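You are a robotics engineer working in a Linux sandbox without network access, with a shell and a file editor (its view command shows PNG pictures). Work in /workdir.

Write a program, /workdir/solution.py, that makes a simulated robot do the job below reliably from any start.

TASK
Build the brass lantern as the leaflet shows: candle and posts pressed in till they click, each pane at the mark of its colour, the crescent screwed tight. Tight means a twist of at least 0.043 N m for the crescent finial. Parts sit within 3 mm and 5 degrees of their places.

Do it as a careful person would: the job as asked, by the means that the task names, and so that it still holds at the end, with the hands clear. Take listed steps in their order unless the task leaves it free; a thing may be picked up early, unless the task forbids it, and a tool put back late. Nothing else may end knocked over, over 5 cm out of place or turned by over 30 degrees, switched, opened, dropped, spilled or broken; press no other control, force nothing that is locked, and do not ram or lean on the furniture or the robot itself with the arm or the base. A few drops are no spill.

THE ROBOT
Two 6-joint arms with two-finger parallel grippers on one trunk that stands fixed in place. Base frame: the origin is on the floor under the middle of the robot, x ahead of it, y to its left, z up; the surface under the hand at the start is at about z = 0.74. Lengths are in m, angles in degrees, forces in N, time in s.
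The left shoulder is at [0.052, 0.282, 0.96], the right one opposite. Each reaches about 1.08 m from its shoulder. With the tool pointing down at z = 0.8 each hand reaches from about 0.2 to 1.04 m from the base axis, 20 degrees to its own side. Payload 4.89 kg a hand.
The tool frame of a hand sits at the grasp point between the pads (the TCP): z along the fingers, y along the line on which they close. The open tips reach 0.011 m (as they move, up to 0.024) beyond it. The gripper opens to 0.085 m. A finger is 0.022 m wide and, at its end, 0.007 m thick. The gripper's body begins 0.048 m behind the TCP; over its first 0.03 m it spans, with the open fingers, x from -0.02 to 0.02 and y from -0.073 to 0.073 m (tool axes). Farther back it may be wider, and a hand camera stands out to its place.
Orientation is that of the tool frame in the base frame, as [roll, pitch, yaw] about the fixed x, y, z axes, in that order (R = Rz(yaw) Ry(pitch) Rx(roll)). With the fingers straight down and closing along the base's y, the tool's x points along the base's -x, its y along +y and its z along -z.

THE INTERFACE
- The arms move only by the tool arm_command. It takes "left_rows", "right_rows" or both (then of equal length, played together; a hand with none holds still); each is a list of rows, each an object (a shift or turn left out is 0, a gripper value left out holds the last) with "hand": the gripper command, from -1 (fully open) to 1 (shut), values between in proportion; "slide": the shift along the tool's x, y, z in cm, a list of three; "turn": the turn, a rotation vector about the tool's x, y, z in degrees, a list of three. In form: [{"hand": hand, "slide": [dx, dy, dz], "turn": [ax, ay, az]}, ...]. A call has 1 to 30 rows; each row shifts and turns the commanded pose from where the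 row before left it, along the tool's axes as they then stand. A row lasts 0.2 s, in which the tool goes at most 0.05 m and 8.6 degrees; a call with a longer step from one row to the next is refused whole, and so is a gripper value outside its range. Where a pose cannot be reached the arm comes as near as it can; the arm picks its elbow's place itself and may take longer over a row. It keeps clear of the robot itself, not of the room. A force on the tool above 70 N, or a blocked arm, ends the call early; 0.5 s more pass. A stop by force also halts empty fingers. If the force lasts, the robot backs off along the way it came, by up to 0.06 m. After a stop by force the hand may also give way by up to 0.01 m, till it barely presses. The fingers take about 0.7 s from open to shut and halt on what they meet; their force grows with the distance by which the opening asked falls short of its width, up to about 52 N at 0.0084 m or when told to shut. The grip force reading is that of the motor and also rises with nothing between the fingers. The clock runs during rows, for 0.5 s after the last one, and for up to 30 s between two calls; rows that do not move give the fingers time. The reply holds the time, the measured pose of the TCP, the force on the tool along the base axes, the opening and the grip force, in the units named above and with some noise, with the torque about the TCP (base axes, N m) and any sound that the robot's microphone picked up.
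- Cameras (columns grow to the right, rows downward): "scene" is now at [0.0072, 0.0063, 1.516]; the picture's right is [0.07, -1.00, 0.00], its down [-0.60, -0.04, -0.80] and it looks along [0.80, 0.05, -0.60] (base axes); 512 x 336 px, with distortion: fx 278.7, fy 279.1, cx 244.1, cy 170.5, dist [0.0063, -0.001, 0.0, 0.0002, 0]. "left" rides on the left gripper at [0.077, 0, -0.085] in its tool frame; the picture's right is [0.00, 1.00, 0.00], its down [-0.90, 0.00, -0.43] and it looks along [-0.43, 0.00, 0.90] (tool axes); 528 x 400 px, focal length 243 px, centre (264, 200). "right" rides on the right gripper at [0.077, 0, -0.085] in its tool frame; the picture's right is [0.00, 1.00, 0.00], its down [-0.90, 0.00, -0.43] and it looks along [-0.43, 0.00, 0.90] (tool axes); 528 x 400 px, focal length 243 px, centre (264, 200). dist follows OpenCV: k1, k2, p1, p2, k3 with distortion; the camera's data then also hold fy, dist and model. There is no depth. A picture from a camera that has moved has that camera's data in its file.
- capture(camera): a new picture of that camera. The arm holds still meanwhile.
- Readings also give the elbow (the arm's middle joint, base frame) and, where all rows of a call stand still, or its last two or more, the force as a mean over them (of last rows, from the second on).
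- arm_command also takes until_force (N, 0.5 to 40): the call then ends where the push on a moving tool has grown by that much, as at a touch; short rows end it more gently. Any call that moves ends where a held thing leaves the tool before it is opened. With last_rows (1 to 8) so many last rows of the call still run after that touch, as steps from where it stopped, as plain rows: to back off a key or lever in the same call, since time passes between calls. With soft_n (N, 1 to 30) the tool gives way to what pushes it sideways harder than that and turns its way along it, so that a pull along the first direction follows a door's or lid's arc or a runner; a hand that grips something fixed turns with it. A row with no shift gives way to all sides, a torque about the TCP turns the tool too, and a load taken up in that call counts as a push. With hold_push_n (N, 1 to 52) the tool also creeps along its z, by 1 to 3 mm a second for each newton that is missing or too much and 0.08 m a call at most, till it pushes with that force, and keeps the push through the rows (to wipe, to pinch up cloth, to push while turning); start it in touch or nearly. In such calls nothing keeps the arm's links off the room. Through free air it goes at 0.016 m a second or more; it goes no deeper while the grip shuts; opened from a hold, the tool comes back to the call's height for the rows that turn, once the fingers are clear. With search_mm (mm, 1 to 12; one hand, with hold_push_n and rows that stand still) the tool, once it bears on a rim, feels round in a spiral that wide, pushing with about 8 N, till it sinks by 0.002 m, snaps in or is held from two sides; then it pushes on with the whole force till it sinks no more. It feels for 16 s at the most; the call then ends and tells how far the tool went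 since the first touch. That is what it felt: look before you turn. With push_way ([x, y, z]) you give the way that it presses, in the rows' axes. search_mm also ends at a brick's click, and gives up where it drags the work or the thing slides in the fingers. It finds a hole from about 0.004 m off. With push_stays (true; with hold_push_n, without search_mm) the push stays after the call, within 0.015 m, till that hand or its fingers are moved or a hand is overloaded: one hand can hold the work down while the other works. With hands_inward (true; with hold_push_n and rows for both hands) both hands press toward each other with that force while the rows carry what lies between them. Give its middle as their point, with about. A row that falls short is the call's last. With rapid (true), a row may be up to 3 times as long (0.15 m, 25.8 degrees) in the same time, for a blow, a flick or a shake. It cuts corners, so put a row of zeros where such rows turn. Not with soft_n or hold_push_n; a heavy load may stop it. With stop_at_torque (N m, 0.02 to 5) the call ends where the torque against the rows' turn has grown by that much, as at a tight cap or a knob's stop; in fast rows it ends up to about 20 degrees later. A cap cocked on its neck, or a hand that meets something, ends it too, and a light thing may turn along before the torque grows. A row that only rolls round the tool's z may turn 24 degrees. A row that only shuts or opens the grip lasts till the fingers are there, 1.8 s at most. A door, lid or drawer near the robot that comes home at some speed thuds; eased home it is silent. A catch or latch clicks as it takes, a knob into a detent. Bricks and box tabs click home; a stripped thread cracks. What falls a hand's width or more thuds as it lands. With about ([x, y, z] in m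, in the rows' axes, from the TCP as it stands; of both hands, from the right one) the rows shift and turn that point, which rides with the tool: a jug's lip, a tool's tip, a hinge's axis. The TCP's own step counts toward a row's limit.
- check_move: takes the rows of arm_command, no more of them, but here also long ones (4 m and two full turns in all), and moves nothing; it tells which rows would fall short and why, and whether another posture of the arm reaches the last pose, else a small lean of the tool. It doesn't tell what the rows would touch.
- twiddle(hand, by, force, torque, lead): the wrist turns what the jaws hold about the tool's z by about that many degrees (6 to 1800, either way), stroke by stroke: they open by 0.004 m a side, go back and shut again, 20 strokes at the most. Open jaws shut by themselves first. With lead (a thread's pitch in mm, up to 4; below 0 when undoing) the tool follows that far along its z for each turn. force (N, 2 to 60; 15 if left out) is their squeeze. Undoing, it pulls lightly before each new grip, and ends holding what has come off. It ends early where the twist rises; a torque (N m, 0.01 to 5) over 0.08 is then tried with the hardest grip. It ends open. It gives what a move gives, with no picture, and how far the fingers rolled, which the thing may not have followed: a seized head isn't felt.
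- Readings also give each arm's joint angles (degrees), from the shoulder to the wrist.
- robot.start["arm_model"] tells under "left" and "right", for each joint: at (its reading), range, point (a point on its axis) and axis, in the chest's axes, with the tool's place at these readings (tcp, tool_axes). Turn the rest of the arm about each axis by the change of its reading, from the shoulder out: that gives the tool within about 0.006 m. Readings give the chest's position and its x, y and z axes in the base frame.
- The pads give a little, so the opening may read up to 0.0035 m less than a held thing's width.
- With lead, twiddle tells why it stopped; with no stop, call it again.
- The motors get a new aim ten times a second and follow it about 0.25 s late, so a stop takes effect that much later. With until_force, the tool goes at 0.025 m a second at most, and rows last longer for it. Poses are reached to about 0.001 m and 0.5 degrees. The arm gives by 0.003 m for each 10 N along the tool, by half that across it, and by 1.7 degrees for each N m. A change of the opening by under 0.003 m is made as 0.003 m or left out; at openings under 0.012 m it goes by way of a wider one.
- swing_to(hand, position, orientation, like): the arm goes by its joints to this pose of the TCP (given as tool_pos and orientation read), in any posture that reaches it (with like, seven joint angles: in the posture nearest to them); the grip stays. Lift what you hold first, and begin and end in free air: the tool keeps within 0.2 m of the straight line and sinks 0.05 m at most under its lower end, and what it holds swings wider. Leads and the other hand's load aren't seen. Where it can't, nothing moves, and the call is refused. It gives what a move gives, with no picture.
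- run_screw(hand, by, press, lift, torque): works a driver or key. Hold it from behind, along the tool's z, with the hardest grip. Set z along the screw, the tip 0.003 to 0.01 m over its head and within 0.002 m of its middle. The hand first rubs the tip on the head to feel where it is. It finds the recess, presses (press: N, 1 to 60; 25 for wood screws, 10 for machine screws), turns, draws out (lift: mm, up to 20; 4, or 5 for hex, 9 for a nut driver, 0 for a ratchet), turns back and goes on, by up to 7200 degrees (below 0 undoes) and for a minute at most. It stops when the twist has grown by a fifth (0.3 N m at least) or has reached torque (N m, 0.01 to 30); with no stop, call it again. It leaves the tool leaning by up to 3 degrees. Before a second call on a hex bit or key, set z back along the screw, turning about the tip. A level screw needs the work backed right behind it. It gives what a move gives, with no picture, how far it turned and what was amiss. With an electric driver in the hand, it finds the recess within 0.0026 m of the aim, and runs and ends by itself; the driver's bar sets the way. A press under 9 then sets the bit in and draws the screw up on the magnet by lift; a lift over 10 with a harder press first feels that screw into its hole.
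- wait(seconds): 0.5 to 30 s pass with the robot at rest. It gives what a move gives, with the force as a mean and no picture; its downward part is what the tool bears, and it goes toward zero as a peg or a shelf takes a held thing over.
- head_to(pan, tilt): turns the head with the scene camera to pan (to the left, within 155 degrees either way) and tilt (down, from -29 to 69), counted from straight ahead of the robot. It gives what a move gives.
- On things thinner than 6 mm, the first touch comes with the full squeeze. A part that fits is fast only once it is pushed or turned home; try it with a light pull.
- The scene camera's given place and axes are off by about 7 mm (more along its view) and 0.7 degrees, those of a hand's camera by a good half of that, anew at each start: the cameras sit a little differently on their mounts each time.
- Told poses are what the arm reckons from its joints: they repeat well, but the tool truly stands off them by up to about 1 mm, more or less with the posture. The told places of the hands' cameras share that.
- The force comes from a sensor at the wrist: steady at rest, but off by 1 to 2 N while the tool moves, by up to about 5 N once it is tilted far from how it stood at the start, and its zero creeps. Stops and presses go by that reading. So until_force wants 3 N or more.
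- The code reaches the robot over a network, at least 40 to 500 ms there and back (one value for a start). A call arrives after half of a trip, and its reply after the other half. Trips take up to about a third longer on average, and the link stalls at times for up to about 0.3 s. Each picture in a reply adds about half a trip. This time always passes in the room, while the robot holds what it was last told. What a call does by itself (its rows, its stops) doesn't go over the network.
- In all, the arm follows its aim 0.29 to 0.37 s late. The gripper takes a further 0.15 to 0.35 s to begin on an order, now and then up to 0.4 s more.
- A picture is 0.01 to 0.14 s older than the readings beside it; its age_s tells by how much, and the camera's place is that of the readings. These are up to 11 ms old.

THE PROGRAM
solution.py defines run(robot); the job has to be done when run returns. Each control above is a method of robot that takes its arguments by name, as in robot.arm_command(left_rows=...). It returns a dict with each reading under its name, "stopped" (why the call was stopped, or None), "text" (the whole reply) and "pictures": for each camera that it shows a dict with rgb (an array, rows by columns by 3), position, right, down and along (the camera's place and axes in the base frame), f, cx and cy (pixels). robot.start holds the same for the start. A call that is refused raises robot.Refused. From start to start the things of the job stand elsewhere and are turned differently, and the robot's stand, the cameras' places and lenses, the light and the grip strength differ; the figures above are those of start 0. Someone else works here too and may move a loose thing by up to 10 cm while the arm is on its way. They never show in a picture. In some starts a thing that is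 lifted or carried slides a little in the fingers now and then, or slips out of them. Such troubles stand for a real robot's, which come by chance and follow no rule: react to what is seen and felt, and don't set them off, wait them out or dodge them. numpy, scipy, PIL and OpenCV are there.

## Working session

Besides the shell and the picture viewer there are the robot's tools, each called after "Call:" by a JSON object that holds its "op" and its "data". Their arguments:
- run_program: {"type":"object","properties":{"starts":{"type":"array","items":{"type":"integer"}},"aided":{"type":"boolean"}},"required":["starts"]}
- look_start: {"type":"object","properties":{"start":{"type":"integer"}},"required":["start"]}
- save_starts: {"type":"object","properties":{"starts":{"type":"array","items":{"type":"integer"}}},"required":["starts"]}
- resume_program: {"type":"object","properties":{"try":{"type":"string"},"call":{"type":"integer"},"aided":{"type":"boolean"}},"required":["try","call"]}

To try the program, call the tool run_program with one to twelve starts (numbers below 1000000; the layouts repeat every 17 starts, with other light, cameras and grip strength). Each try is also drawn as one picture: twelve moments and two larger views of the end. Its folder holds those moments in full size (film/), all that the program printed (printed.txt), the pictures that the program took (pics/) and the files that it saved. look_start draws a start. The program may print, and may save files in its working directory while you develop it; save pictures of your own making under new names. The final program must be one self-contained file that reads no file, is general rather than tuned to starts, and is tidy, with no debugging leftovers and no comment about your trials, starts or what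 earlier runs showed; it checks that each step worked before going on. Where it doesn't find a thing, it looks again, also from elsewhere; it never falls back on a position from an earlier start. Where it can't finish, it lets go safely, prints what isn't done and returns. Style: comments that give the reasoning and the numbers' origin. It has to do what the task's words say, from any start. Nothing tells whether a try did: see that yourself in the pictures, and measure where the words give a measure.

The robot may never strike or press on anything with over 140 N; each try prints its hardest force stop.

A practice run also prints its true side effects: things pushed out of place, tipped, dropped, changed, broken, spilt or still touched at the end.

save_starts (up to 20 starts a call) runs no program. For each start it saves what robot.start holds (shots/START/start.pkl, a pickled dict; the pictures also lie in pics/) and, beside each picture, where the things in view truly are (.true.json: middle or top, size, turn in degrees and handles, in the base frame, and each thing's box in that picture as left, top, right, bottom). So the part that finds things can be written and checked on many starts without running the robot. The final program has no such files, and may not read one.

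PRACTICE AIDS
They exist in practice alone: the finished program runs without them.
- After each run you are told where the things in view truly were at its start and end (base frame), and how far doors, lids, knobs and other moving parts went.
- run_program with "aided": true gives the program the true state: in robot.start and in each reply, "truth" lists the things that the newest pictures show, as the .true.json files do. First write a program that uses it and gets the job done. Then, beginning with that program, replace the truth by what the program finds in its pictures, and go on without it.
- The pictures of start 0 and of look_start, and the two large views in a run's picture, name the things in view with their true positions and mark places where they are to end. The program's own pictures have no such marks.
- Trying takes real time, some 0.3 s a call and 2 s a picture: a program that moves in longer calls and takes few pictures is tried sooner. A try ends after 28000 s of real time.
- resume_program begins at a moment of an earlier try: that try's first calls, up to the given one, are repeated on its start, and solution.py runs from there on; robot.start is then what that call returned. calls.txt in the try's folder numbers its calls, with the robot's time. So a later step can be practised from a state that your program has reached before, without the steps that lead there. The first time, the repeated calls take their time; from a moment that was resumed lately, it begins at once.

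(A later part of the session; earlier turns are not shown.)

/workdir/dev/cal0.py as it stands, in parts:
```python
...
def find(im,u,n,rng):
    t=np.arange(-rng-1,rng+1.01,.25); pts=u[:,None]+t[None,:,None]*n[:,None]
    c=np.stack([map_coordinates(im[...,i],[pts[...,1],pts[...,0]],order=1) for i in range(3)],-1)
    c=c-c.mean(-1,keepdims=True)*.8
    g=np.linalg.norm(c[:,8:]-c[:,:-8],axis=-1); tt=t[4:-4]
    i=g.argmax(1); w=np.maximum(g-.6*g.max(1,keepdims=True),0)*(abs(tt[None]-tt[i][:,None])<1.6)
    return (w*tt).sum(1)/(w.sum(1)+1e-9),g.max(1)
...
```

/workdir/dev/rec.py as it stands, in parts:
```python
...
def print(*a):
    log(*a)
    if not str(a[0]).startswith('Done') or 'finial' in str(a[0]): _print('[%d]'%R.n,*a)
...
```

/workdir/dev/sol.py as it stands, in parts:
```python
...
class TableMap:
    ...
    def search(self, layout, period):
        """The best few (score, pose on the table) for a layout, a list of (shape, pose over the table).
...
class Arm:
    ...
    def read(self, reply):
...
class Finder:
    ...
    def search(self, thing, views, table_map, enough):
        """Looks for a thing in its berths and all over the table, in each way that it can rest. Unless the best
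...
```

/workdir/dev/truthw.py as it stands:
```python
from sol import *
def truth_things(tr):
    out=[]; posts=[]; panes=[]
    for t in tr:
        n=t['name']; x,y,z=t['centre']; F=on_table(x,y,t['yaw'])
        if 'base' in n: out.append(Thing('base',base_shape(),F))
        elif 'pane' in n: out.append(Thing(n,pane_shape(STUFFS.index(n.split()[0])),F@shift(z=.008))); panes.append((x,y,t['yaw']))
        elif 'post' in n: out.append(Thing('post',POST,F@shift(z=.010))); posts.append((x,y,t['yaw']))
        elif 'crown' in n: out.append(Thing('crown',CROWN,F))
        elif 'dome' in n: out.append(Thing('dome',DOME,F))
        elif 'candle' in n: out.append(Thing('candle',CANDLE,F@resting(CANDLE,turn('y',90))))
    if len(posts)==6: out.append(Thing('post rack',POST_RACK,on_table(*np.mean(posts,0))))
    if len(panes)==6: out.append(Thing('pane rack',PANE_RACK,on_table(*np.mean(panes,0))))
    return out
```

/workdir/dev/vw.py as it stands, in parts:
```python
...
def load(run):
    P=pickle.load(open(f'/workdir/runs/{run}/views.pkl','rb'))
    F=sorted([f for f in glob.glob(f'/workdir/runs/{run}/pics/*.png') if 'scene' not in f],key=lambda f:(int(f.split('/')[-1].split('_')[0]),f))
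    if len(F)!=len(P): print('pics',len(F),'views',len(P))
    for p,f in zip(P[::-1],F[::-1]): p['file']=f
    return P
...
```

```bash
cd /workdir && cat dev/rp.py dev/off.py dev/ends.py dev/slips.py | cut -c1-260; cat dev/regress.py | cut -c1-260; cat dev/plan.py | cut -c1-260 | head -70
```

```text
# rebuild a Job from a recorded view:  job=replay(run,n)
from vw import *
class Start:
    class Refused(Exception): pass
def reading(p):
    r={}
    for h,T in p['tools'].items():
        r[h+'_tool_pos']=T[:3,3].tolist(); r[h+'_orientation']=Rotation.from_matrix(T[:3,:3]).as_euler('xyz',degrees=True).tolist(); r[h+'_width']=p['w'][h]; r[h+'_ft_force']=r[h+'_ft_torque']=[0,0,0]
    r['pictures']={h:{'rgb':np.zeros((400,528,3),np.uint8)} for h in p['tools']}
    return r
def replay(run,n,call=None):
    P=load(run); p=[p for p in P if p['n']<=n][-1]
    R=Start(); R.start=reading(p); job=Job(R); c=job.cell
    for t,(nm,col,F,on,d) in zip(c.things,p['state']):
        t.frame,t.on,t.colour=F,c.things[on] if on is not None else None,col; t.doubted=False
        if col: t.shape=pane_shape(col)
    eyes={}; V=[view_of(q,eyes) for q in P if q['n']<=26]; q=next(q for q in P if not any(s[4] for s in q['state'])); T0=things_of(q['state'])
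    M=TableMap(V,T0); c.floor,c.backdrop,c.to_edge=TABLE,M.backdrop(T0),M.distance_to_edge(); ac=TableMap.YS[c.to_edge.any(0)]; c.left,c.right=max(c.left,ac.max()),min(c.right,ac.min())
    for a in c.arms:
        if a.name in p['load']: a.hold(c.things[p['load'][a.name]])
    job.P=P; job.C=pickle.load(open(f'../runs/{run}/calls.pkl','rb'))
    return job
def goto(job,n):
    r=[c for c in job.C if c['n']<=n][-1]['r']
    for a in job.cell.arms: a.read(r)
import build,pickle,glob,time,sys; build.load()
from sol import *
from truthw import *
from sv import mont
np.set_printoptions(precision=2,suppress=True,linewidth=170)
SIDE={'right':1,'left':-1}
def survey_views(f):
    d=pickle.load(open(f,'rb')); eyes={v['h']:Eye(v['rgb']) for v in d['views'][:2]}; V=[]
    for v in d['views']:
        s=SIDE[v['h']]; T=pose(v['p'],v['R']); O=pose(*v['other'])
        V.append(View(eyes[v["h"]],T,np.vstack([arm_balls(s,joints_for(s,T),v['w'])[1],arm_balls(-s,joints_for(-s,O),.085)[1]]),v["rgb"])); V[-1].rgb=v['rgb']
    return V,eyes,d['truth']
def overlay(view,things,which=None,scale=3,crop=None,mask=False):
    im=cv2.resize(view.raw,None,fx=scale,fy=scale,interpolation=cv2.INTER_CUBIC); P=[]
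    if mask:
        m=cv2.resize(np.isfinite(view.robot_depth).astype(np.uint8),None,fx=scale,fy=scale,interpolation=cv2.INTER_NEAREST); im[m>cv2.erode(m,np.ones((3,3)))]=(255,0,255)
    for t in which or things:
        o=Outline(view,view.camera,t,things)
        if not len(o.points): continue
        off,w=pick_edges(o.scan(view,3),np.zeros(len(o.points)),1); P.append(o.pixels)
        for p,a,b in zip(o.pixels,off,w):
            q=((p+.5)*scale-.5).round().astype(int); im[q[1]:q[1]+2,q[0]:q[0]+2]=(255,255,255) if b>.5 and abs(a)<1 else (0,255,255) if b>.5 else (255,0,255)
    if crop and P:
        P=np.vstack(P); c=(P.min(0)+P.max(0))/2; lo=(np.clip(c-crop,0,np.array([528,400])-2*crop)*scale).astype(int); im=im[lo[1]:lo[1]+2*crop*scale,lo[0]:lo[0]+2*crop*scale]
    return im[::-1,::-1]
def classes(view):
    col=np.array([(0,70,70),(255,220,0),(255,128,200),(255,255,255),(255,0,0),(0,255,0),(60,60,255)],np.float32)
    return np.clip(np.einsum('khw,kc->hwc',view.eye.likeness(view.rgb)[:7],col),0,255).astype(np.uint8)[::-1,::-1]
LAY={'base':([(base_shape(),np.eye(4))],60),'post rack':([(POST_RACK,np.eye(4))]+[(POST,h) for h in POST_HOLES],180),'pane rack':([(PANE_RACK,np.eye(4))]+[(pane_shape(),h) for h in PANE_GROOVES],180),
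 'crown':([(CROWN,np.eye(4))],60),'dome':([(DOME,np.eye(4))],60),'candle':([(CANDLE,resting(CANDLE,turn('y',90)))],360),'finial':([(FINIAL,resting(FINIAL,turn('x',-105)))],360)}
def pkl_view(f,eyes):
    d=pickle.load(open(f,'rb')); h=list(d['pictures'])[0]; rgb=d['pictures'][h]['rgb']; B=[]; T={}
    for k,s in SIDE.items():
        T[k]=pose(d[k+'_tool_pos'],Rotation.from_euler('xyz',d[k+'_orientation'],degrees=True).as_matrix()); B.append(arm_balls(s,joints_for(s,T[k]),d[k+'_width'])[1])
    if h not in eyes: eyes[h]=Eye(rgb)
    v=View(eyes[h],T[h],np.vstack(B),rgb); v.rgb=rgb; v.tools=T; return v
def resid(views,thing,things,key,minn=6):
    R={}
    for v in views:
        o=Outline(v,v.camera,thing,things)
        if not len(o.points): continue
        off,w=pick_edges(o.scan(v,4),np.zeros(len(o.points)),1.5); d=v.project(carry(thing.frame,o.points))[1]
        for p,a,b,c,i,ou in zip(o.points*1e3,off,w,d,o.inside,o.outside):
            R.setdefault(key(p,i,ou),[]).append((a*c/243*1e3,b))
    for k in sorted(R):
        a=np.array(R[k]); g=a[a[:,1]>.5,0]
        if len(g)>=minn: print('   ',k,'n',len(a),'good',len(g),'out mm %.2f  mad %.2f'%(np.median(g),np.median(abs(g-np.median(g)))))
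# ends.py NNN start:x,y ... : per run, both cameras after the last pane, and the last side view of the finished lantern
import sys,glob,re,json,numpy as np
from PIL import Image,ImageDraw
S=Image.new('RGB',(1560,780))
for k,a in enumerate(sys.argv[2:]):
    s,xy=a.split(':'); x,y,*extra=map(float,xy.split(',')); D=f'/workdir/runs/{sys.argv[1]}_start{s}'
    P=sorted(glob.glob(D+'/pics/*.png'),key=lambda p:int(re.search(r'/(\d+)_[a-z]+.png',p)[1])); e=int(extra[0]) if extra else 0
    def crop(p,z,r):
        c=json.load(open(p[:-3]+'json')); d=np.array([x,y,z])-c['position']; w=d@c['along']; u,v=d@c['right']/w*243+264,d@c['down']/w*243+200; h=r/w*243
        return Image.open(p).convert('RGB').crop((int(u-h),int(v-h),int(u+h),int(v+h))).resize((195,195),Image.LANCZOS)
    ims=[crop(p,.8,.095) for p in P[-25-e:-23-e]]+[crop(p,.86,.14) for p in P[-2:]]
    for j,im in enumerate(ims): S.paste(im,(k%4*390+j%2*195,k//4*260+0) if j<2 else (-999,-999))
    f=Image.open(sorted(glob.glob(D+'/film/*'))[-1]).convert('RGB').crop((190,140,480,260)).resize((157,65)); S.paste(f,(k%4*390,k//4*260+195))
    ImageDraw.Draw(S).text((k%4*390+170,k//4*260+215),s,fill='yellow')
S.save('/workdir/view/a.png')
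import pickle,numpy as np,glob,re,sys
for d in sorted(glob.glob('../runs/0[23]*_*')):
    if int(d[8:11])<int(sys.argv[1]): continue
    try: C=pickle.load(open(d+'/calls.pkl','rb')); L=open(d+'/log.txt').read()
    except Exception: continue
    if 'DROP' in L: continue
    by={c['n']:i for i,c in enumerate(C)}
    for m in re.finditer(r'\[(\d+) \d+s\] Trying again: the (\w+) slipped out of the (\w+)',L):
        n,name,h=int(m[1]),m[2],m[3]; i=by[n]
        j=max(k for k in range(i) if h+'_rows' in C[k]['k'] and 'hand' in C[k]['k'][h+'_rows'][0])
        p0=np.array(C[j]['r'][h+'_tool_pos']); p=np.array(C[i]['r'][h+'_tool_pos'])
        after=L[m.end():]; ch=re.findall(r'(?:choose|search) %s +(\[[^]]*\])(?: axis (\[[^]]*\]))?'%name,after[:after.find('pick '+name)][:1500])
        print(d[8:].ljust(13),name.ljust(6),'call+%d'%(i-j),'rise %3.0f across %3.0f'%((p-p0)[2]*1e3,np.linalg.norm((p-p0)[:2])*1e3),'t %.0f'%(C[i]['r']['clock']-C[j]['r']['clock']),'at',(p*1e3).round().astype(int),'->',*(ch[-1] if ch else ''))
import sys,pickle,glob,importlib.util,numpy as np
from PIL import Image
from scipy.spatial.transform import Rotation
run=sys.argv[1]; D=f'/workdir/runs/{run}'
spec=importlib.util.spec_from_file_location('solu','/workdir/solution.py'); S=importlib.util.module_from_spec(spec); spec.loader.exec_module(S)
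C={c['n']:c for c in pickle.load(open(D+'/calls.pkl','rb'))}; P=pickle.load(open(D+'/views.pkl','rb'))
pics={h:sorted(glob.glob(f'{D}/pics/*_{h}.png')) for h in ('left','right')}
def flat(rows): return np.array([[r.get('hand',9),*r.get('slide',[0,0,0]),*r.get('turn',[0,0,0])] for r in rows])
class R:
    class Refused(Exception): pass
    n=0; worst=0
    def __init__(s):
        r={}
        for h,T in P[0]['tools'].items():
            r[h+'_tool_pos']=T[:3,3].tolist(); r[h+'_orientation']=Rotation.from_matrix(T[:3,:3]).as_euler('xyz',degrees=True).tolist(); r[h+'_width']=P[0]['w'][h]; r[h+'_ft_force']=r[h+'_ft_torque']=[0,0,0]
        r['pictures']={h:s.pic(h) for h in pics}; s.start=r
    def pic(s,h): return {'rgb':np.array(Image.open(pics[h].pop(0)).convert('RGB'))}
    def capture(s,camera):
        s.n+=1; assert s.n not in C,('capture instead of a move',s.n)
        return {'pictures':{camera:s.pic(camera)}}
    def arm_command(s,**k):
        s.n+=1; c=C[s.n]; assert k.keys()==c['k'].keys(),(s.n,k.keys(),c['k'].keys())
        key=next(a for a in k if 'rows' in a); a,b=flat(k[key]),flat(c['k'][key]); assert a.shape==b.shape,(s.n,a.shape,b.shape)
        s.worst=max(s.worst,abs(a-b).max()); return c['r']
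r=R(); S.run(r); print(run,'calls',r.n,'of',max(C),'largest difference',r.worst)
# planning only: true places are given, no pictures.  python plan.py seed...  (seed<17: the layout itself)
from fake import *
import fake
def synth(seed):
    d=np.random.default_rng(seed); have=sorted(int(f[8:-4]) for f in glob.glob('layouts/*.pkl'))
    if seed<17: return _layout(seed)
    while 1:
        L=_layout(have[d.integers(len(have))]); roots=L[:7]
        for k,t in enumerate(roots):
            G=[t]+(L[7:13] if k==1 else L[13:] if k==2 else []); c=shift(*t.frame[:2,3],0)
            others=[o for o in L if o not in G]; P=cKDTree(np.vstack([carry(o.frame,o.shape.coarse_skin)[:,:2] for o in others]))
            for _ in range(60):
                M=shift(*d.normal(0,.035,2),0)@c@turn('z',d.uniform(-180,180))@inverse(c); Q=carry(M@t.frame,t.shape.coarse_skin)[:,:2]; m=(M@t.frame)[:2,3]
                if P.query(Q)[0].min()>.025 and np.hypot(*m)<(1.0 if k in(1,2) else 1.06) and m[0]>.62 and abs(m[1])<.44 and Q[:,0].max()<1.09:
                    for o in G: o.frame=M@o.frame
                    break
        return L
_layout=fake.layout; fake.layout=synth
Fake.pic=lambda s,h:{'rgb':np.zeros((400,528,3),np.uint8)}
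class NoView:
    def belies(s,t): return False
Cell.view=lambda s,a,r:NoView()
def nofit(G,*a,**k):
    for g in G: g.points,g.support=100,.9
sol.fit=nofit
def survey(s):
    c=s.cell; R=c.robot
    for t,o in zip(c.things,R.things): t.frame=o.frame; t.doubted=False; t.shape=o.shape; t.colour=int(o.shape.stuffs[-1]) if t.name=='pane' else None; t.obj=o
    s.marks=[RED,GREEN,BLUE]*2; s.base.period=360; c.floor=TABLE
    xs,ys=np.meshgrid(TableMap.XS,TableMap.YS,indexing='ij'); c.to_edge=np.maximum(np.minimum(np.minimum(xs-.49,1.3-xs),.7-abs(ys)),0)
    x0=R.leaf.frame[0,3]; c.backdrop=np.array([(x0+.27*up,y,TABLE+up) for y,up in product(np.arange(-.22,.22,.01),np.arange(0,.3,.01))])
    c.left,c.right=.62,min(-.6,min(t.middle[1] for t in c.things)-.24)
Finder.survey=survey; Finder.calibrate=lambda s:None
def find_again(s,t): t.frame=t.obj.frame; t.doubted=False; return True
Finder.find_again=find_again
_ho=Hands.hand_over
def ho(s,g,*a): print('  hand over',g.load.name); _ho(s,g,*a)
Hands.hand_over=ho
_p=print
sol.print=lambda *a: None if a[0].startswith('Done') else _p(*a)
if __name__=='__main__':
    for i in sys.argv[1:]:
        t=time.time(); r=Fake(int(i)); print('== layout',i,[(o.name,o.frame[:2,3].round(2).tolist()) for o in r.things[:7]]); run(r); r.report(); print('cpu %.0f'%(time.time()-t),flush=True)
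```

```bash
cd /workdir && python - <<'E'
import glob,json,re
for run,lo,hi in(('051_start242',60,260),):
    P=sorted(glob.glob(f'runs/{run}/pics/*.json'),key=lambda p:int(re.search(r'/(\d+)_[a-z]+.json',p)[1]))
    C=[l.split() for l in open(f'runs/{run}/calls.txt') if 'capture' in l]
    print(len(P),len(C))
    P=P[len(P)-len(C):]
    for p,c in zip(P,C):
        if 95<=int(c[0])<=200:
            j=json.load(open(p)); print(c[0],c[1],p.split('/')[-1],j['position'],j['along'])
E
```

```text
204 201
95 188.9 117_left.json [0.5311, 0.1179, 0.9493] [0.7574, -0.4354, -0.4865]
112 217.1 136_left.json [0.5311, 0.1179, 0.9493] [0.7574, -0.4354, -0.4866]
113 217.3 137_right.json [0.6263, -0.0483, 0.9354] [0.4087, 0.1348, -0.9027]
116 223.3 141_left.json [0.6532, 0.3067, 0.984] [0.4252, -0.0547, -0.9035]
127 255.1 154_right.json [0.4797, 0.0731, 1.0935] [0.3548, -0.2434, -0.9027]
129 257.6 156_right.json [0.3891, -0.0632, 1.0476] [0.6287, 0.169, -0.7591]
131 260.4 158_right.json [0.5583, -0.1457, 1.0941] [0.1156, 0.4158, -0.902]
133 262.8 160_right.json [0.4023, -0.1722, 1.0058] [0.5898, 0.5006, -0.6337]
138 281.8 166_right.json [0.6526, 0.1869, 0.8848] [0.628, 0.1698, -0.7595]
140 286.3 169_right.json [0.6589, 0.1335, 0.8628] [0.593, 0.4984, -0.6325]
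145 302.3 175_left.json [0.6401, 0.1372, 1.0485] [0.3515, 0.2549, -0.9009]
147 304.9 177_left.json [0.5508, 0.2756, 1.0035] [0.6232, -0.1728, -0.7627]
149 307.6 179_left.json [0.7177, 0.3559, 1.0508] [0.1159, -0.4127, -0.9035]
151 310.0 181_left.json [0.5611, 0.3823, 0.9614] [0.5958, -0.4938, -0.6334]
153 322.2 184_left.json [0.5751, 0.2385, 1.1437] [0.2471, -0.0917, -0.9646]
155 325.4 186_left.json [0.7134, 0.0869, 1.1003] [0.3262, 0.3931, -0.8597]
157 328.0 188_left.json [0.7585, 0.3007, 1.0488] [0.5843, -0.0006, -0.8116]
159 329.9 190_left.json [0.6421, 0.2821, 1.1177] [0.4262, -0.0743, -0.9016]
161 332.3 192_left.json [0.7014, 0.3623, 1.0428] [0.37, -0.5324, -0.7614]
163 334.6 194_left.json [0.8509, 0.2777, 1.1189] [-0.074, -0.4198, -0.9046]
166 340.8 198_right.json [0.5737, -0.2368, 1.1442] [0.2504, 0.0907, -0.9639]
168 343.9 200_right.json [0.7124, -0.0867, 1.1019] [0.3332, -0.3882, -0.8592]
170 346.6 202_right.json [0.758, -0.2993, 1.0493] [0.5812, -0.0016, -0.8138]
172 348.6 204_right.json [0.6423, -0.2803, 1.1184] [0.4249, 0.0775, -0.9019]
174 351.0 206_right.json [0.7008, -0.3619, 1.0449] [0.3675, 0.5324, -0.7625]
176 353.4 208_right.json [0.8505, -0.2778, 1.1183] [-0.0741, 0.4279, -0.9008]
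178 363.9 211_left.json [0.6265, 0.1352, 1.054] [0.3518, 0.2469, -0.903]
180 366.5 213_left.json [0.5356, 0.2714, 1.0077] [0.6288, -0.1664, -0.7595]
182 369.2 215_left.json [0.7066, 0.3534, 1.0544] [0.1117, -0.4146, -0.9031]
184 371.6 217_left.json [0.5479, 0.3803, 0.9674] [0.5902, -0.4966, -0.6365]
186 385.3 220_left.json [0.6301, 0.2487, 0.8886] [0.6241, -0.1659, -0.7635]
188 390.8 222_left.json [0.7159, 0.2909, 0.9136] [0.1126, -0.416, -0.9024]
190 396.2 224_left.json [0.635, 0.3045, 0.8674] [0.5952, -0.4923, -0.6351]
193 422.9 228_left.json [0.6367, 0.3484, 0.9004] [0.427, -0.5142, -0.7439]
```

```bash
cd /workdir && python - <<'E'
from PIL import Image,ImageDraw
N=['141_left','154_right','156_right','158_right','160_right','166_right','169_right','175_left','177_left']
S=Image.new('RGB',(528*3,400*3))
for k,n in enumerate(N):
    im=Image.open(f'runs/051_start242/pics/{n}.png').convert('RGB').rotate(180); ImageDraw.Draw(im).text((4,4),n,fill='yellow'); S.paste(im,(k%3*528,k//3*400))
S.save('view/a.png')
E
```

```text
(no output)
```

View /workdir/view/a.png

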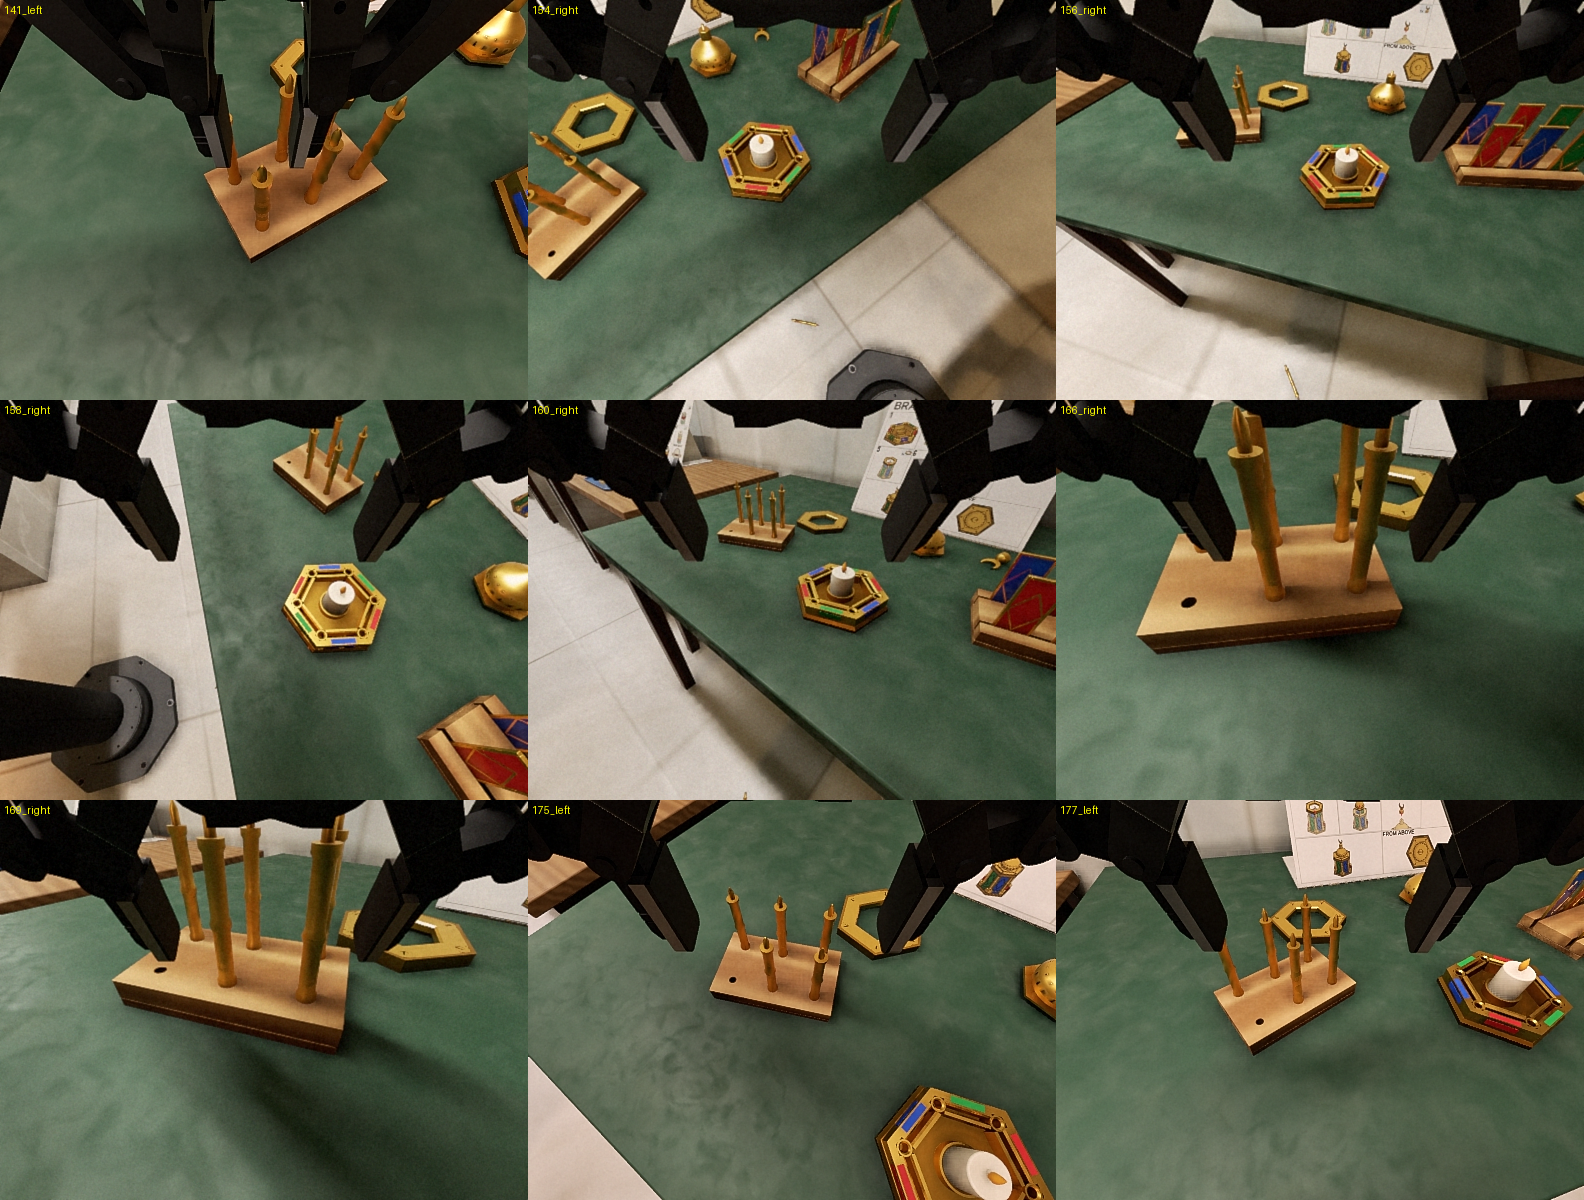

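```bash
cd /workdir && python - <<'E'
import glob,json,re
from PIL import Image,ImageDraw
run='051_start241'
P=sorted(glob.glob(f'runs/{run}/pics/*.json'),key=lambda p:int(re.search(r'/(\d+)_[a-z]+.json',p)[1]))
C=[l.split() for l in open(f'runs/{run}/calls.txt') if 'capture' in l]
P=P[len(P)-len(C):]
for p,c in list(zip(P,C))[-12:]:
    j=json.load(open(p)); print(c[0],c[1],p.split('/')[-1],j['position'],j['along'])
S=Image.new('RGB',(528*3,400*2))
for k,p in enumerate(P[-6:]):
    im=Image.open(p[:-4]+'png').convert('RGB').rotate(180); ImageDraw.Draw(im).text((4,4),p.split('/')[-1],fill='yellow'); S.paste(im,(k%3*528,k//3*400))
S.save('view/a.png')
E
tail -22 runs/051_start241/calls.txt | tr '\n' ';'
```

```text
520 1149.0 572_right.json [0.8011, -0.0368, 0.9576] [0.5917, 0.4934, -0.6375]
523 1154.2 575_left.json [0.873, 0.1514, 0.8637] [0.6156, -0.4435, -0.6513]
532 1188.1 584_left.json [0.5008, 0.0945, 0.9566] [0.583, -0.4861, -0.651]
533 1188.5 585_right.json [0.7248, -0.1683, 1.1508] [-0.3025, 0.6478, -0.6992]
536 1199.4 589_left.json [0.4995, 0.0951, 0.9404] [0.587, -0.4932, -0.642]
537 1199.8 590_right.json [0.7248, -0.1682, 1.1508] [-0.3023, 0.6478, -0.6993]
549 1222.8 602_left.json [0.4842, 0.108, 0.9713] [0.5801, -0.4864, -0.6533]
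550 1223.2 603_right.json [0.7248, -0.1682, 1.1509] [-0.3023, 0.6478, -0.6993]
553 1230.5 606_right.json [1.0268, -0.1209, 0.9819] [0.1833, -0.0182, -0.9828]
564 1273.2 618_right.json [0.8085, -0.1745, 1.0318] [0.6282, 0.1692, -0.7594]
566 1275.5 620_right.json [0.8187, -0.2823, 0.9923] [0.591, 0.4908, -0.6401]
569 1282.3 623_left.json [0.819, 0.0457, 0.9901] [0.5905, -0.4979, -0.6352]
550 1223.2 s capture;551 1226.2 s arm_command;552 1230.2 s arm_command;553 1230.5 s capture;554 1231.8 s arm_command;555 1234.3 s arm_command;556 1235.8 s arm_command;557 1237.3 s arm_command;558 1239.2 s arm_command;559 1242.6 s arm_command;560 1260.9 s arm_command;561 1267.5 s arm_command;562 1270.9 s arm_command;563 1273.0 s arm_command;564 1273.2 s capture;565 1275.1 s arm_command;566 1275.5 s capture;567 1279.6 s arm_command;568 1282.0 s arm_command;569 1282.3 s capture;570 1292.5 s arm_command;571 1296.0 s arm_command;
```

View /workdir/view/a.png

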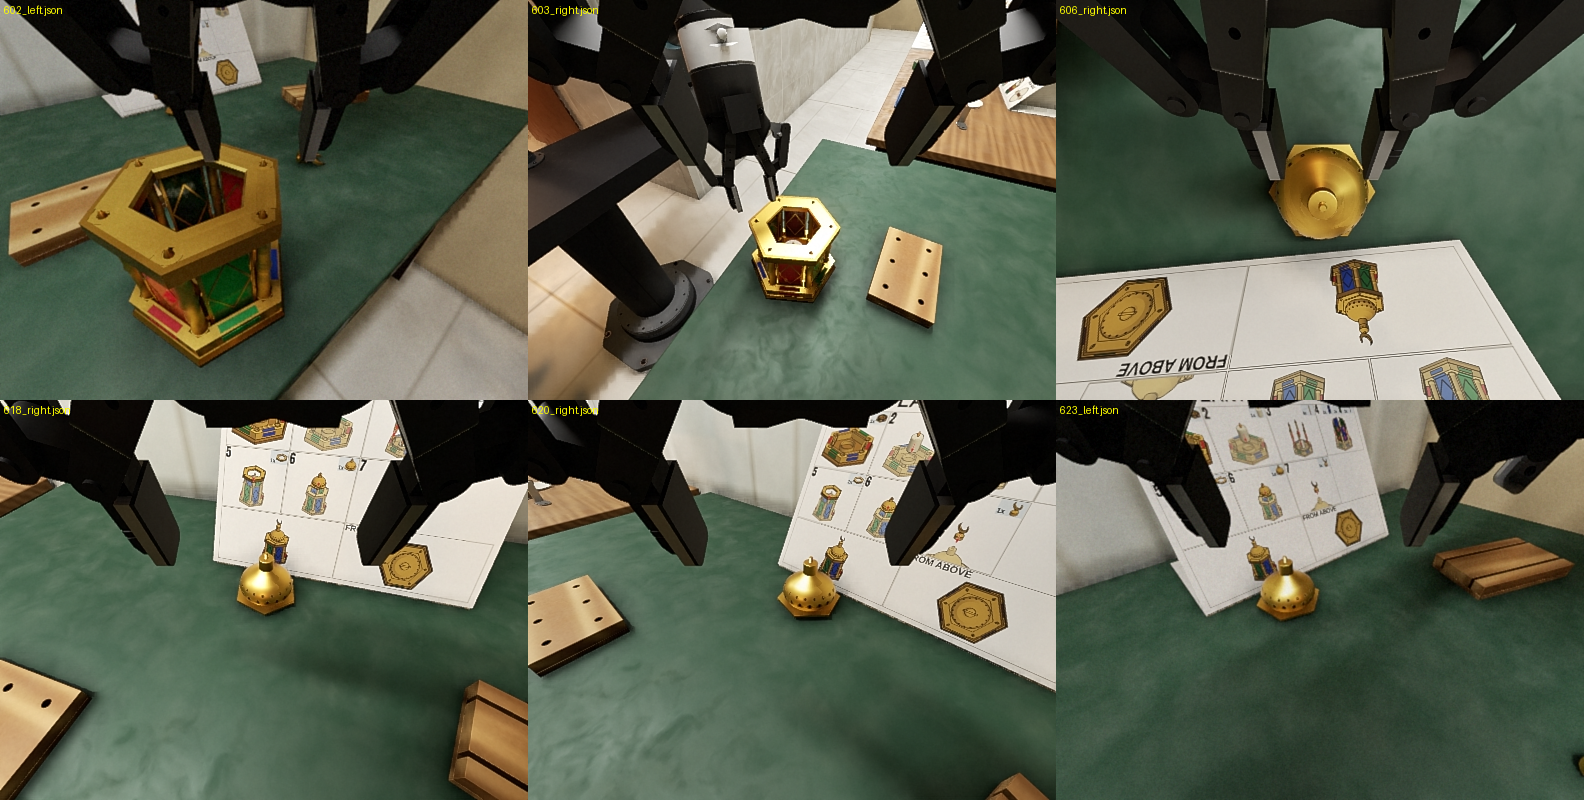

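```bash
cd /workdir && python - <<'E'
import glob,re,numpy as np
from collections import defaultdict
D=defaultdict(list)
for f in sorted(glob.glob('runs/*/log.txt')):
    L=open(f).read()
    for m in re.finditer(r'DROP (\w+) at \d+ of \d+ (?:\([^)]*\) )?\[([^]]*)\]',L):
        name=m[1]; p=np.array(m[2].split(),float); after=L[m.end():]
        e=after.find('pick '+name); after=after[:e if e>0 else 6000]
        ch=re.findall(r'(?:choose|search) %s +\[([^]]*)\]'%name,after)
        try: q=np.array(ch[-1].split(),float); d=np.linalg.norm((q-p)[:2])
        except Exception: q=None; d=np.nan
        D[name].append((d,p[2]-740,f[5:17],p[:2],None if q is None else q[:2], 'FAILED '+name in after))
for k,v in D.items():
    d=np.array([x[0] for x in v]); print(k,len(v),'nan',np.isnan(d).sum(),'quantiles 50,75,90,95,100',np.nanpercentile(d,[50,75,90,95,100]).round())
for x in sorted(D['post'],key=lambda x:-np.nan_to_num(x[0],nan=999))[:28]: print('%.0f h %.0f'%x[:2],*x[2:])
E
```

```text
candle 20 nan 0 quantiles 50,75,90,95,100 [ 40.  51.  77.  91. 129.]
post 127 nan 3 quantiles 50,75,90,95,100 [ 55.  71. 127. 167. 284.]
pane 131 nan 0 quantiles 50,75,90,95,100 [ 54.  85. 122. 147. 227.]
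finial 15 nan 0 quantiles 50,75,90,95,100 [23. 44. 77. 94. 96.]
crown 15 nan 2 quantiles 50,75,90,95,100 [17. 28. 46. 67. 91.]
dome 15 nan 0 quantiles 50,75,90,95,100 [ 69.  82. 104. 147. 228.]
nan h 48 025_start71/ [533.2 161.7] None False
nan h 70 025_start83/ [737.8 245.6] None False
nan h 55 041_start158 [864.8 283.8] None True
284 h 56 041_start152 [757.6 336.7] [547.5 527.3] False
253 h 52 046_start172 [835.6 380. ] [674.  184.9] False
238 h 55 043_start162 [866.2 244. ] [627.9 250.8] False
231 h 59 025_start77/ [698.5  26.2] [579.1 223.9] False
216 h 45 025_start81/ [792.9 244. ] [891.8  51.5] False
201 h 55 050_start182 [937.3 257.9] [856.9  73.8] False
169 h 54 043_start168 [794.3 263.3] [920.3 151.2] False
157 h 54 043_start168 [730.6 277. ] [598.6 192.1] False
155 h 55 043_start165 [947.5 280.7] [1094.5  331.3] False
155 h 56 046_start172 [857.9 271. ] [703.7 282.7] False
150 h 59 046_start177 [747.5 -20.7] [ 847.4 -132.5] False
148 h 55 043_start164 [838.9 327.5] [719.1 240. ] False
129 h 55 041_start153 [811.2  39.6] [912.2 -40. ] False
123 h 56 043_start167 [852.1 187.7] [851.9  65.2] False
121 h 55 041_start154 [838.4 221. ] [850.1 100.8] False
109 h 54 046_start175 [824.7 186.9] [737.8 120.5] False
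96 h 51 046_start177 [756.6 -69.6] [ 798.2 -156.4] False
92 h 58 043_start167 [825.9 114.7] [747.3  67.3] False
91 h 55 041_start150 [869.1 229.1] [923.1 155.7] False
89 h 57 043_start166 [774.9 356.3] [694.4 317.9] False
87 h 60 046_start177 [772.8  84.7] [782.8  -2. ] False
87 h 50 046_start170 [745.2 266.4] [659.2 252.3] False
86 h 58 046_start173 [764.3 135.9] [711.5 203.2] False
84 h 55 043_start162 [910.7 213.9] [958.3 145.2] False
83 h 55 043_start164 [880.6 395.5] [946.5 344.4] False
```

```bash
cd /workdir/dev && cat fake.py | cut -c1-240; cat mklay.py | cut -c1-240; ls layouts | tr '\n' ' '; cat build.py; grep -n -i "dome" ../runs/046_start175/log.txt | tail -12 | cut -c1-330
```

```text
import build,pickle,glob,json,time,sys,os; build.load()
from sol import *
import sol
from truthw import truth_things
COL=np.array([(55,90,68),(190,150,45),(190,140,95),(225,225,220),(170,35,35),(35,130,40),(40,55,180),(0,0,0)],np.float32)
LEAF=Shape(block(WHITE,(0,2),(-210,210),(0,297)))
class Obj:
    def __init__(s,name,shape,frame): s.name,s.shape,s.frame,s.on,s.snapped=name,shape,frame,None,False
def layout(i):
    f=f'layouts/{i%17}.pkl'
    L=pickle.load(open(f,'rb')); out=[]
    for n,c,F in L:
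        sh=pane_shape(c) if n=='pane' else base_shape((RED,GREEN,BLUE)*2) if n=='base' else KINDS[n].shape
        out.append(Obj(n,sh,F))
    return out
class Fake:
    class Refused(Exception): pass
    def __init__(s,i,events=None):
        s.things=layout(i); s.base=s.things[0]; s.clock=0; s.calls=0; s.pics=0; s.events=events; s.turned=0; s.worst={}
        far=max(t.frame[0,3] for t in s.things if abs(t.frame[1,3])<.3)
        s.leaf=Obj('leaf',LEAF,on_table(max(1.1,far+.09),0,0)@turn('y',20))
        d=pickle.load(open(f'../shots/{i%17}/start.pkl','rb'))
        s.T={h:pose(d[h+'_tool_pos'],DOWN[:3,:3]) for h in('left','right')}; s.w={h:.085 for h in s.T}; s.held={h:None for h in s.T}; s.pen={h:0 for h in s.T}; s.tq=0
        s.start=s.reply(None); s.start['pictures']={h:s.pic(h) for h in s.T}
    def side(s,h): return 1 if h=='right' else -1
    def tool(s,h): return shift(z=s.pen[h])@s.T[h]
    def balls(s,h): return arm_balls(s.side(h),joints_for(s.side(h),s.tool(h)),s.w[h])[1]
    def reply(s,stopped,heard=None):
        r={'stopped':stopped,'clock':s.clock}
        if heard: r['heard']=heard
        for h in s.T:
            T=s.tool(h); r[h+'_tool_pos']=T[:3,3].round(4).tolist(); r[h+'_orientation']=Rotation.from_matrix(T[:3,:3]).as_euler('xyz',degrees=True).round(1).tolist()
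            r[h+'_width']=s.w[h]; r[h+'_ft_force']=[0,0,s.pen[h]/.0003]; r[h+'_ft_torque']=[0,0,s.tq]
        return r
    def pic(s,h):
        s.pics+=1
        class E: mount=MOUNT
        v=Sight(E,s.tool(h),np.vstack([s.balls(k)*[1,1,1,.9] for k in s.T])); u,w=np.meshgrid(np.arange(528),np.arange(400)); px=np.c_[u.ravel(),w.ravel()].astype(float)
        depth,stuff,own=v.cast(s.things+[s.leaf],px); C=v.camera; rays=np.c_[(px-CENTRE)/FOCAL,np.ones(len(px))]@C[:3,:3].T
        t=(TABLE-C[2,3])/rays[:,2]; P=C[:3,3]+rays*t[:,None]; im=COL[stuff]
        im[(own<0)&~((t>0)&(P[:,0]>.48)&(P[:,0]<1.35)&(abs(P[:,1])<.7))]=200
        im[v.robot_depth.ravel()<np.minimum(depth,9)-.004]=15
        return {'rgb':im.reshape(400,528,3).astype(np.uint8)}
    def capture(s,camera): s.clock+=.3; return {'pictures':{camera:s.pic(camera)}}
    def support(s,t):
        """how far t has sunk below what bears it"""
        seats={'candle':[CANDLE_SEAT],'post':POST_SEATS,'pane':PANE_SEATS,'crown':[CROWN_SEAT],'dome':[DOME_SEAT],'finial':[shift(z=THREAD*(1-min(s.turned/2160,1)))@FINIAL_SEAT]}.get(t.name,[])
        for q in seats:
            d=t.frame[:3,3]-(s.base.frame@q)[:3,3]
            if np.hypot(*d[:2])<.002 and lean_of(t.frame)<4: return -d[2]+(.0013 if t.name in('post','candle') and not t.snapped else 0),True
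        return TABLE-carry(t.frame,t.shape.corners)[:,2].min()-.0003,False
    def arm_command(s,left_rows=None,right_rows=None,until_force=None,hold_push_n=None,stop_at_torque=None,**k):
        h='left' if left_rows else 'right'; rows=left_rows or right_rows; assert 1<=len(rows)<=30; s.calls+=1; s.clock+=.8; heard=None; f0=s.pen[h]; o='left' if h=='right' else 'right'
        for r in rows:
            s.clock+=.2; sl=np.array(r.get('slide',[0,0,0]))/100; tu=np.array(r.get('turn',[0,0,0]),float)
            assert np.linalg.norm(sl)<=.05 and np.linalg.norm(tu)<=(24 if not sl.any() and not tu[:2].any() else 8.6),(sl,tu)
            if until_force: s.clock+=max(0,np.linalg.norm(sl)/.025-.2)
            s.T[h]=nudged(s.T[h],np.r_[sl,np.radians(tu)]); q=joints_for(s.side(h),s.T[h])
            if not(np.all(q>JOINT_LOW-6) and np.all(q<JOINT_HIGH+6)): print('!! out of reach',h,q)
            if 'hand' in r:
                assert -1<=r['hand']<=1; s.clock+=1; want=(1-r['hand'])/2*.085
                if s.held[h] and want>s.w[h]:
                    t=s.held[h][0]; s.held[h]=None; s.pen[h]=0
                    if not s.held[o] and s.support(t)[0]<-.003: print('!! released in the air',t.name,s.support(t))
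                if want<s.w[h] and not s.held[h]:
                    for t in s.things:
                        L=carry(inverse(s.T[h])@t.frame,t.shape.skin); tip=tip_reach(s.w[h]-.008)-.0005; L=L[(abs(L[:,0])<.011)&(L[:,2]<tip)&(L[:,2]>tip-.037)&(abs(L[:,1])<s.w[h]/2)]
                        if len(L)>3: want=np.ptp(L[:,1]); s.held[h]=(t,shift(y=-(L[:,1].min()+L[:,1].max())/2)@inverse(s.T[h])@t.frame); break
                s.w[h]=want
            if s.held[h]:
                t,rel=s.held[h]; t.frame=s.T[h]@rel; p,seated=s.support(t)
                if t.name=='finial' and seated and p>-.002:
                    s.turned+=tu[2]; p=s.support(t)[0]; s.tq=max(0,s.turned-2165)*.1
                    if hold_push_n: s.T[h]=shift(z=p-.0003)@s.T[h]; t.frame=s.T[h]@rel; p=.0003
                    if stop_at_torque and s.turned>2160: s.turned=2160; s.tq=0; s.pen[h]=0; return s.reply('torque')
                if seated and t.name in('post','candle') and not t.snapped and p>.004: t.snapped=True; heard='snap'; p-=.0013
                s.pen[h]=max(p,0); t.frame=s.tool(h)@rel
            s.collide(h,o)
            if s.events:
                st=s.events(s,h)
                if st: return s.reply(st)
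            if until_force and (s.pen[h]-f0)/.0003>until_force:
                s.T[h]=s.tool(h); s.pen[h]=0; return s.reply('force',heard)
        return s.reply(None,heard)
    def collide(s,h,o):
        B=s.balls(h); mine=s.held[h] and s.held[h][0]
        g={'other arm':gap_between(B,s.balls(o),.02),'table':(B[:,2]-B[:,3]).min()-TABLE}
        for t in s.things+[s.leaf]:
            if t is mine: continue
            P=carry(t.frame,t.shape.coarse_skin); P=np.c_[P,np.zeros(len(P))]
            g[t.name]=gap_between(B,P,.005)
            if mine and not s.support(mine)[1] and 'rack' not in t.name:
                Q=carry(mine.frame,mine.shape.coarse_skin); g[mine.name+' v '+t.name]=gap_between(np.c_[Q,np.full(len(Q),.001)],P,.005)
        for k,v in g.items():
            if v<-.0008: print('!! %s hits %s by %.1f mm at %.0f s'%(h,k,-v*1e3,s.clock))
    def report(s):
        print('clock %.0f calls %d pics %d'%(s.clock,s.calls,s.pics),'unseated:',[t.name for t in s.things if 'rack' not in t.name and t is not s.base and not(s.support(t)[1] and abs(s.support(t)[0])<.002)],'base',s.base.frame[:2,3].round(3
if __name__=='__main__':
    for i in sys.argv[1:]:
        print('== layout',i); t=time.time(); r=Fake(int(i)); run(r); r.report(); print('cpu %.0f'%(time.time()-t))
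import pickle,sys,glob,re
for run in sys.argv[1:]:
    i=int(re.search(r'start(\d+)',run).group(1))%17
    P=pickle.load(open(f'../runs/{run}/views.pkl','rb'))
    p=next(p for p in P if p['state'] and any(c for n,c,F,on,d in p['state']))
    pickle.dump([(n,c,F) for n,c,F,on,d in p['state']],open(f'layouts/{i}.pkl','wb')); print(i,p['n'],[(n,F[:2,3].round(2).tolist()) for n,c,F,on,d in p['state'][:7]])
0.pkl 1.pkl 10.pkl 11.pkl 12.pkl 13.pkl 15.pkl 16.pkl 2.pkl 3.pkl 4.pkl 5.pkl 6.pkl 7.pkl 8.pkl 9.pkl import glob,os,sys
D=os.path.dirname(os.path.dirname(os.path.abspath(__file__)))
def source(): return ''.join(open(f).read() for f in sorted(glob.glob(D+'/src/*.py')))
def load():
    import types
    open(D+'/dev/sol.py','w').write(source())
    sys.path.insert(0,D+'/dev'); import sol; return sol
if __name__=='__main__':
    s=source()
    for f in sys.argv[1:]: s+='\n\n'+open(f).read()
    open(D+'/solution.py','w').write(s); compile(s,'solution.py','exec')
158:[873 1924s] Trying again: no hand can grip the dome.
159:[873 1924s] Trying again: no hand can grip the dome.
160:[873 1924s] Trying again: no hand can grip the dome.
161:[873 1924s] Trying again: no hand can grip the dome.
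162:[873 1924s] Trying again: no hand can grip the dome.
163:[873 1924s] Trying again: no hand can grip the dome.
164:[873 1924s] Trying again: no hand can grip the dome.
165:[873 1924s] Trying again: no hand can grip the dome.
166:[873 1924s] Trying again: no hand can grip the dome.
167:[873 1924s] Trying again: no hand can grip the dome.
168:[873 1924s] FAILED dome no hand can grip the dome
169:[873 1924s] Done: dome.
```

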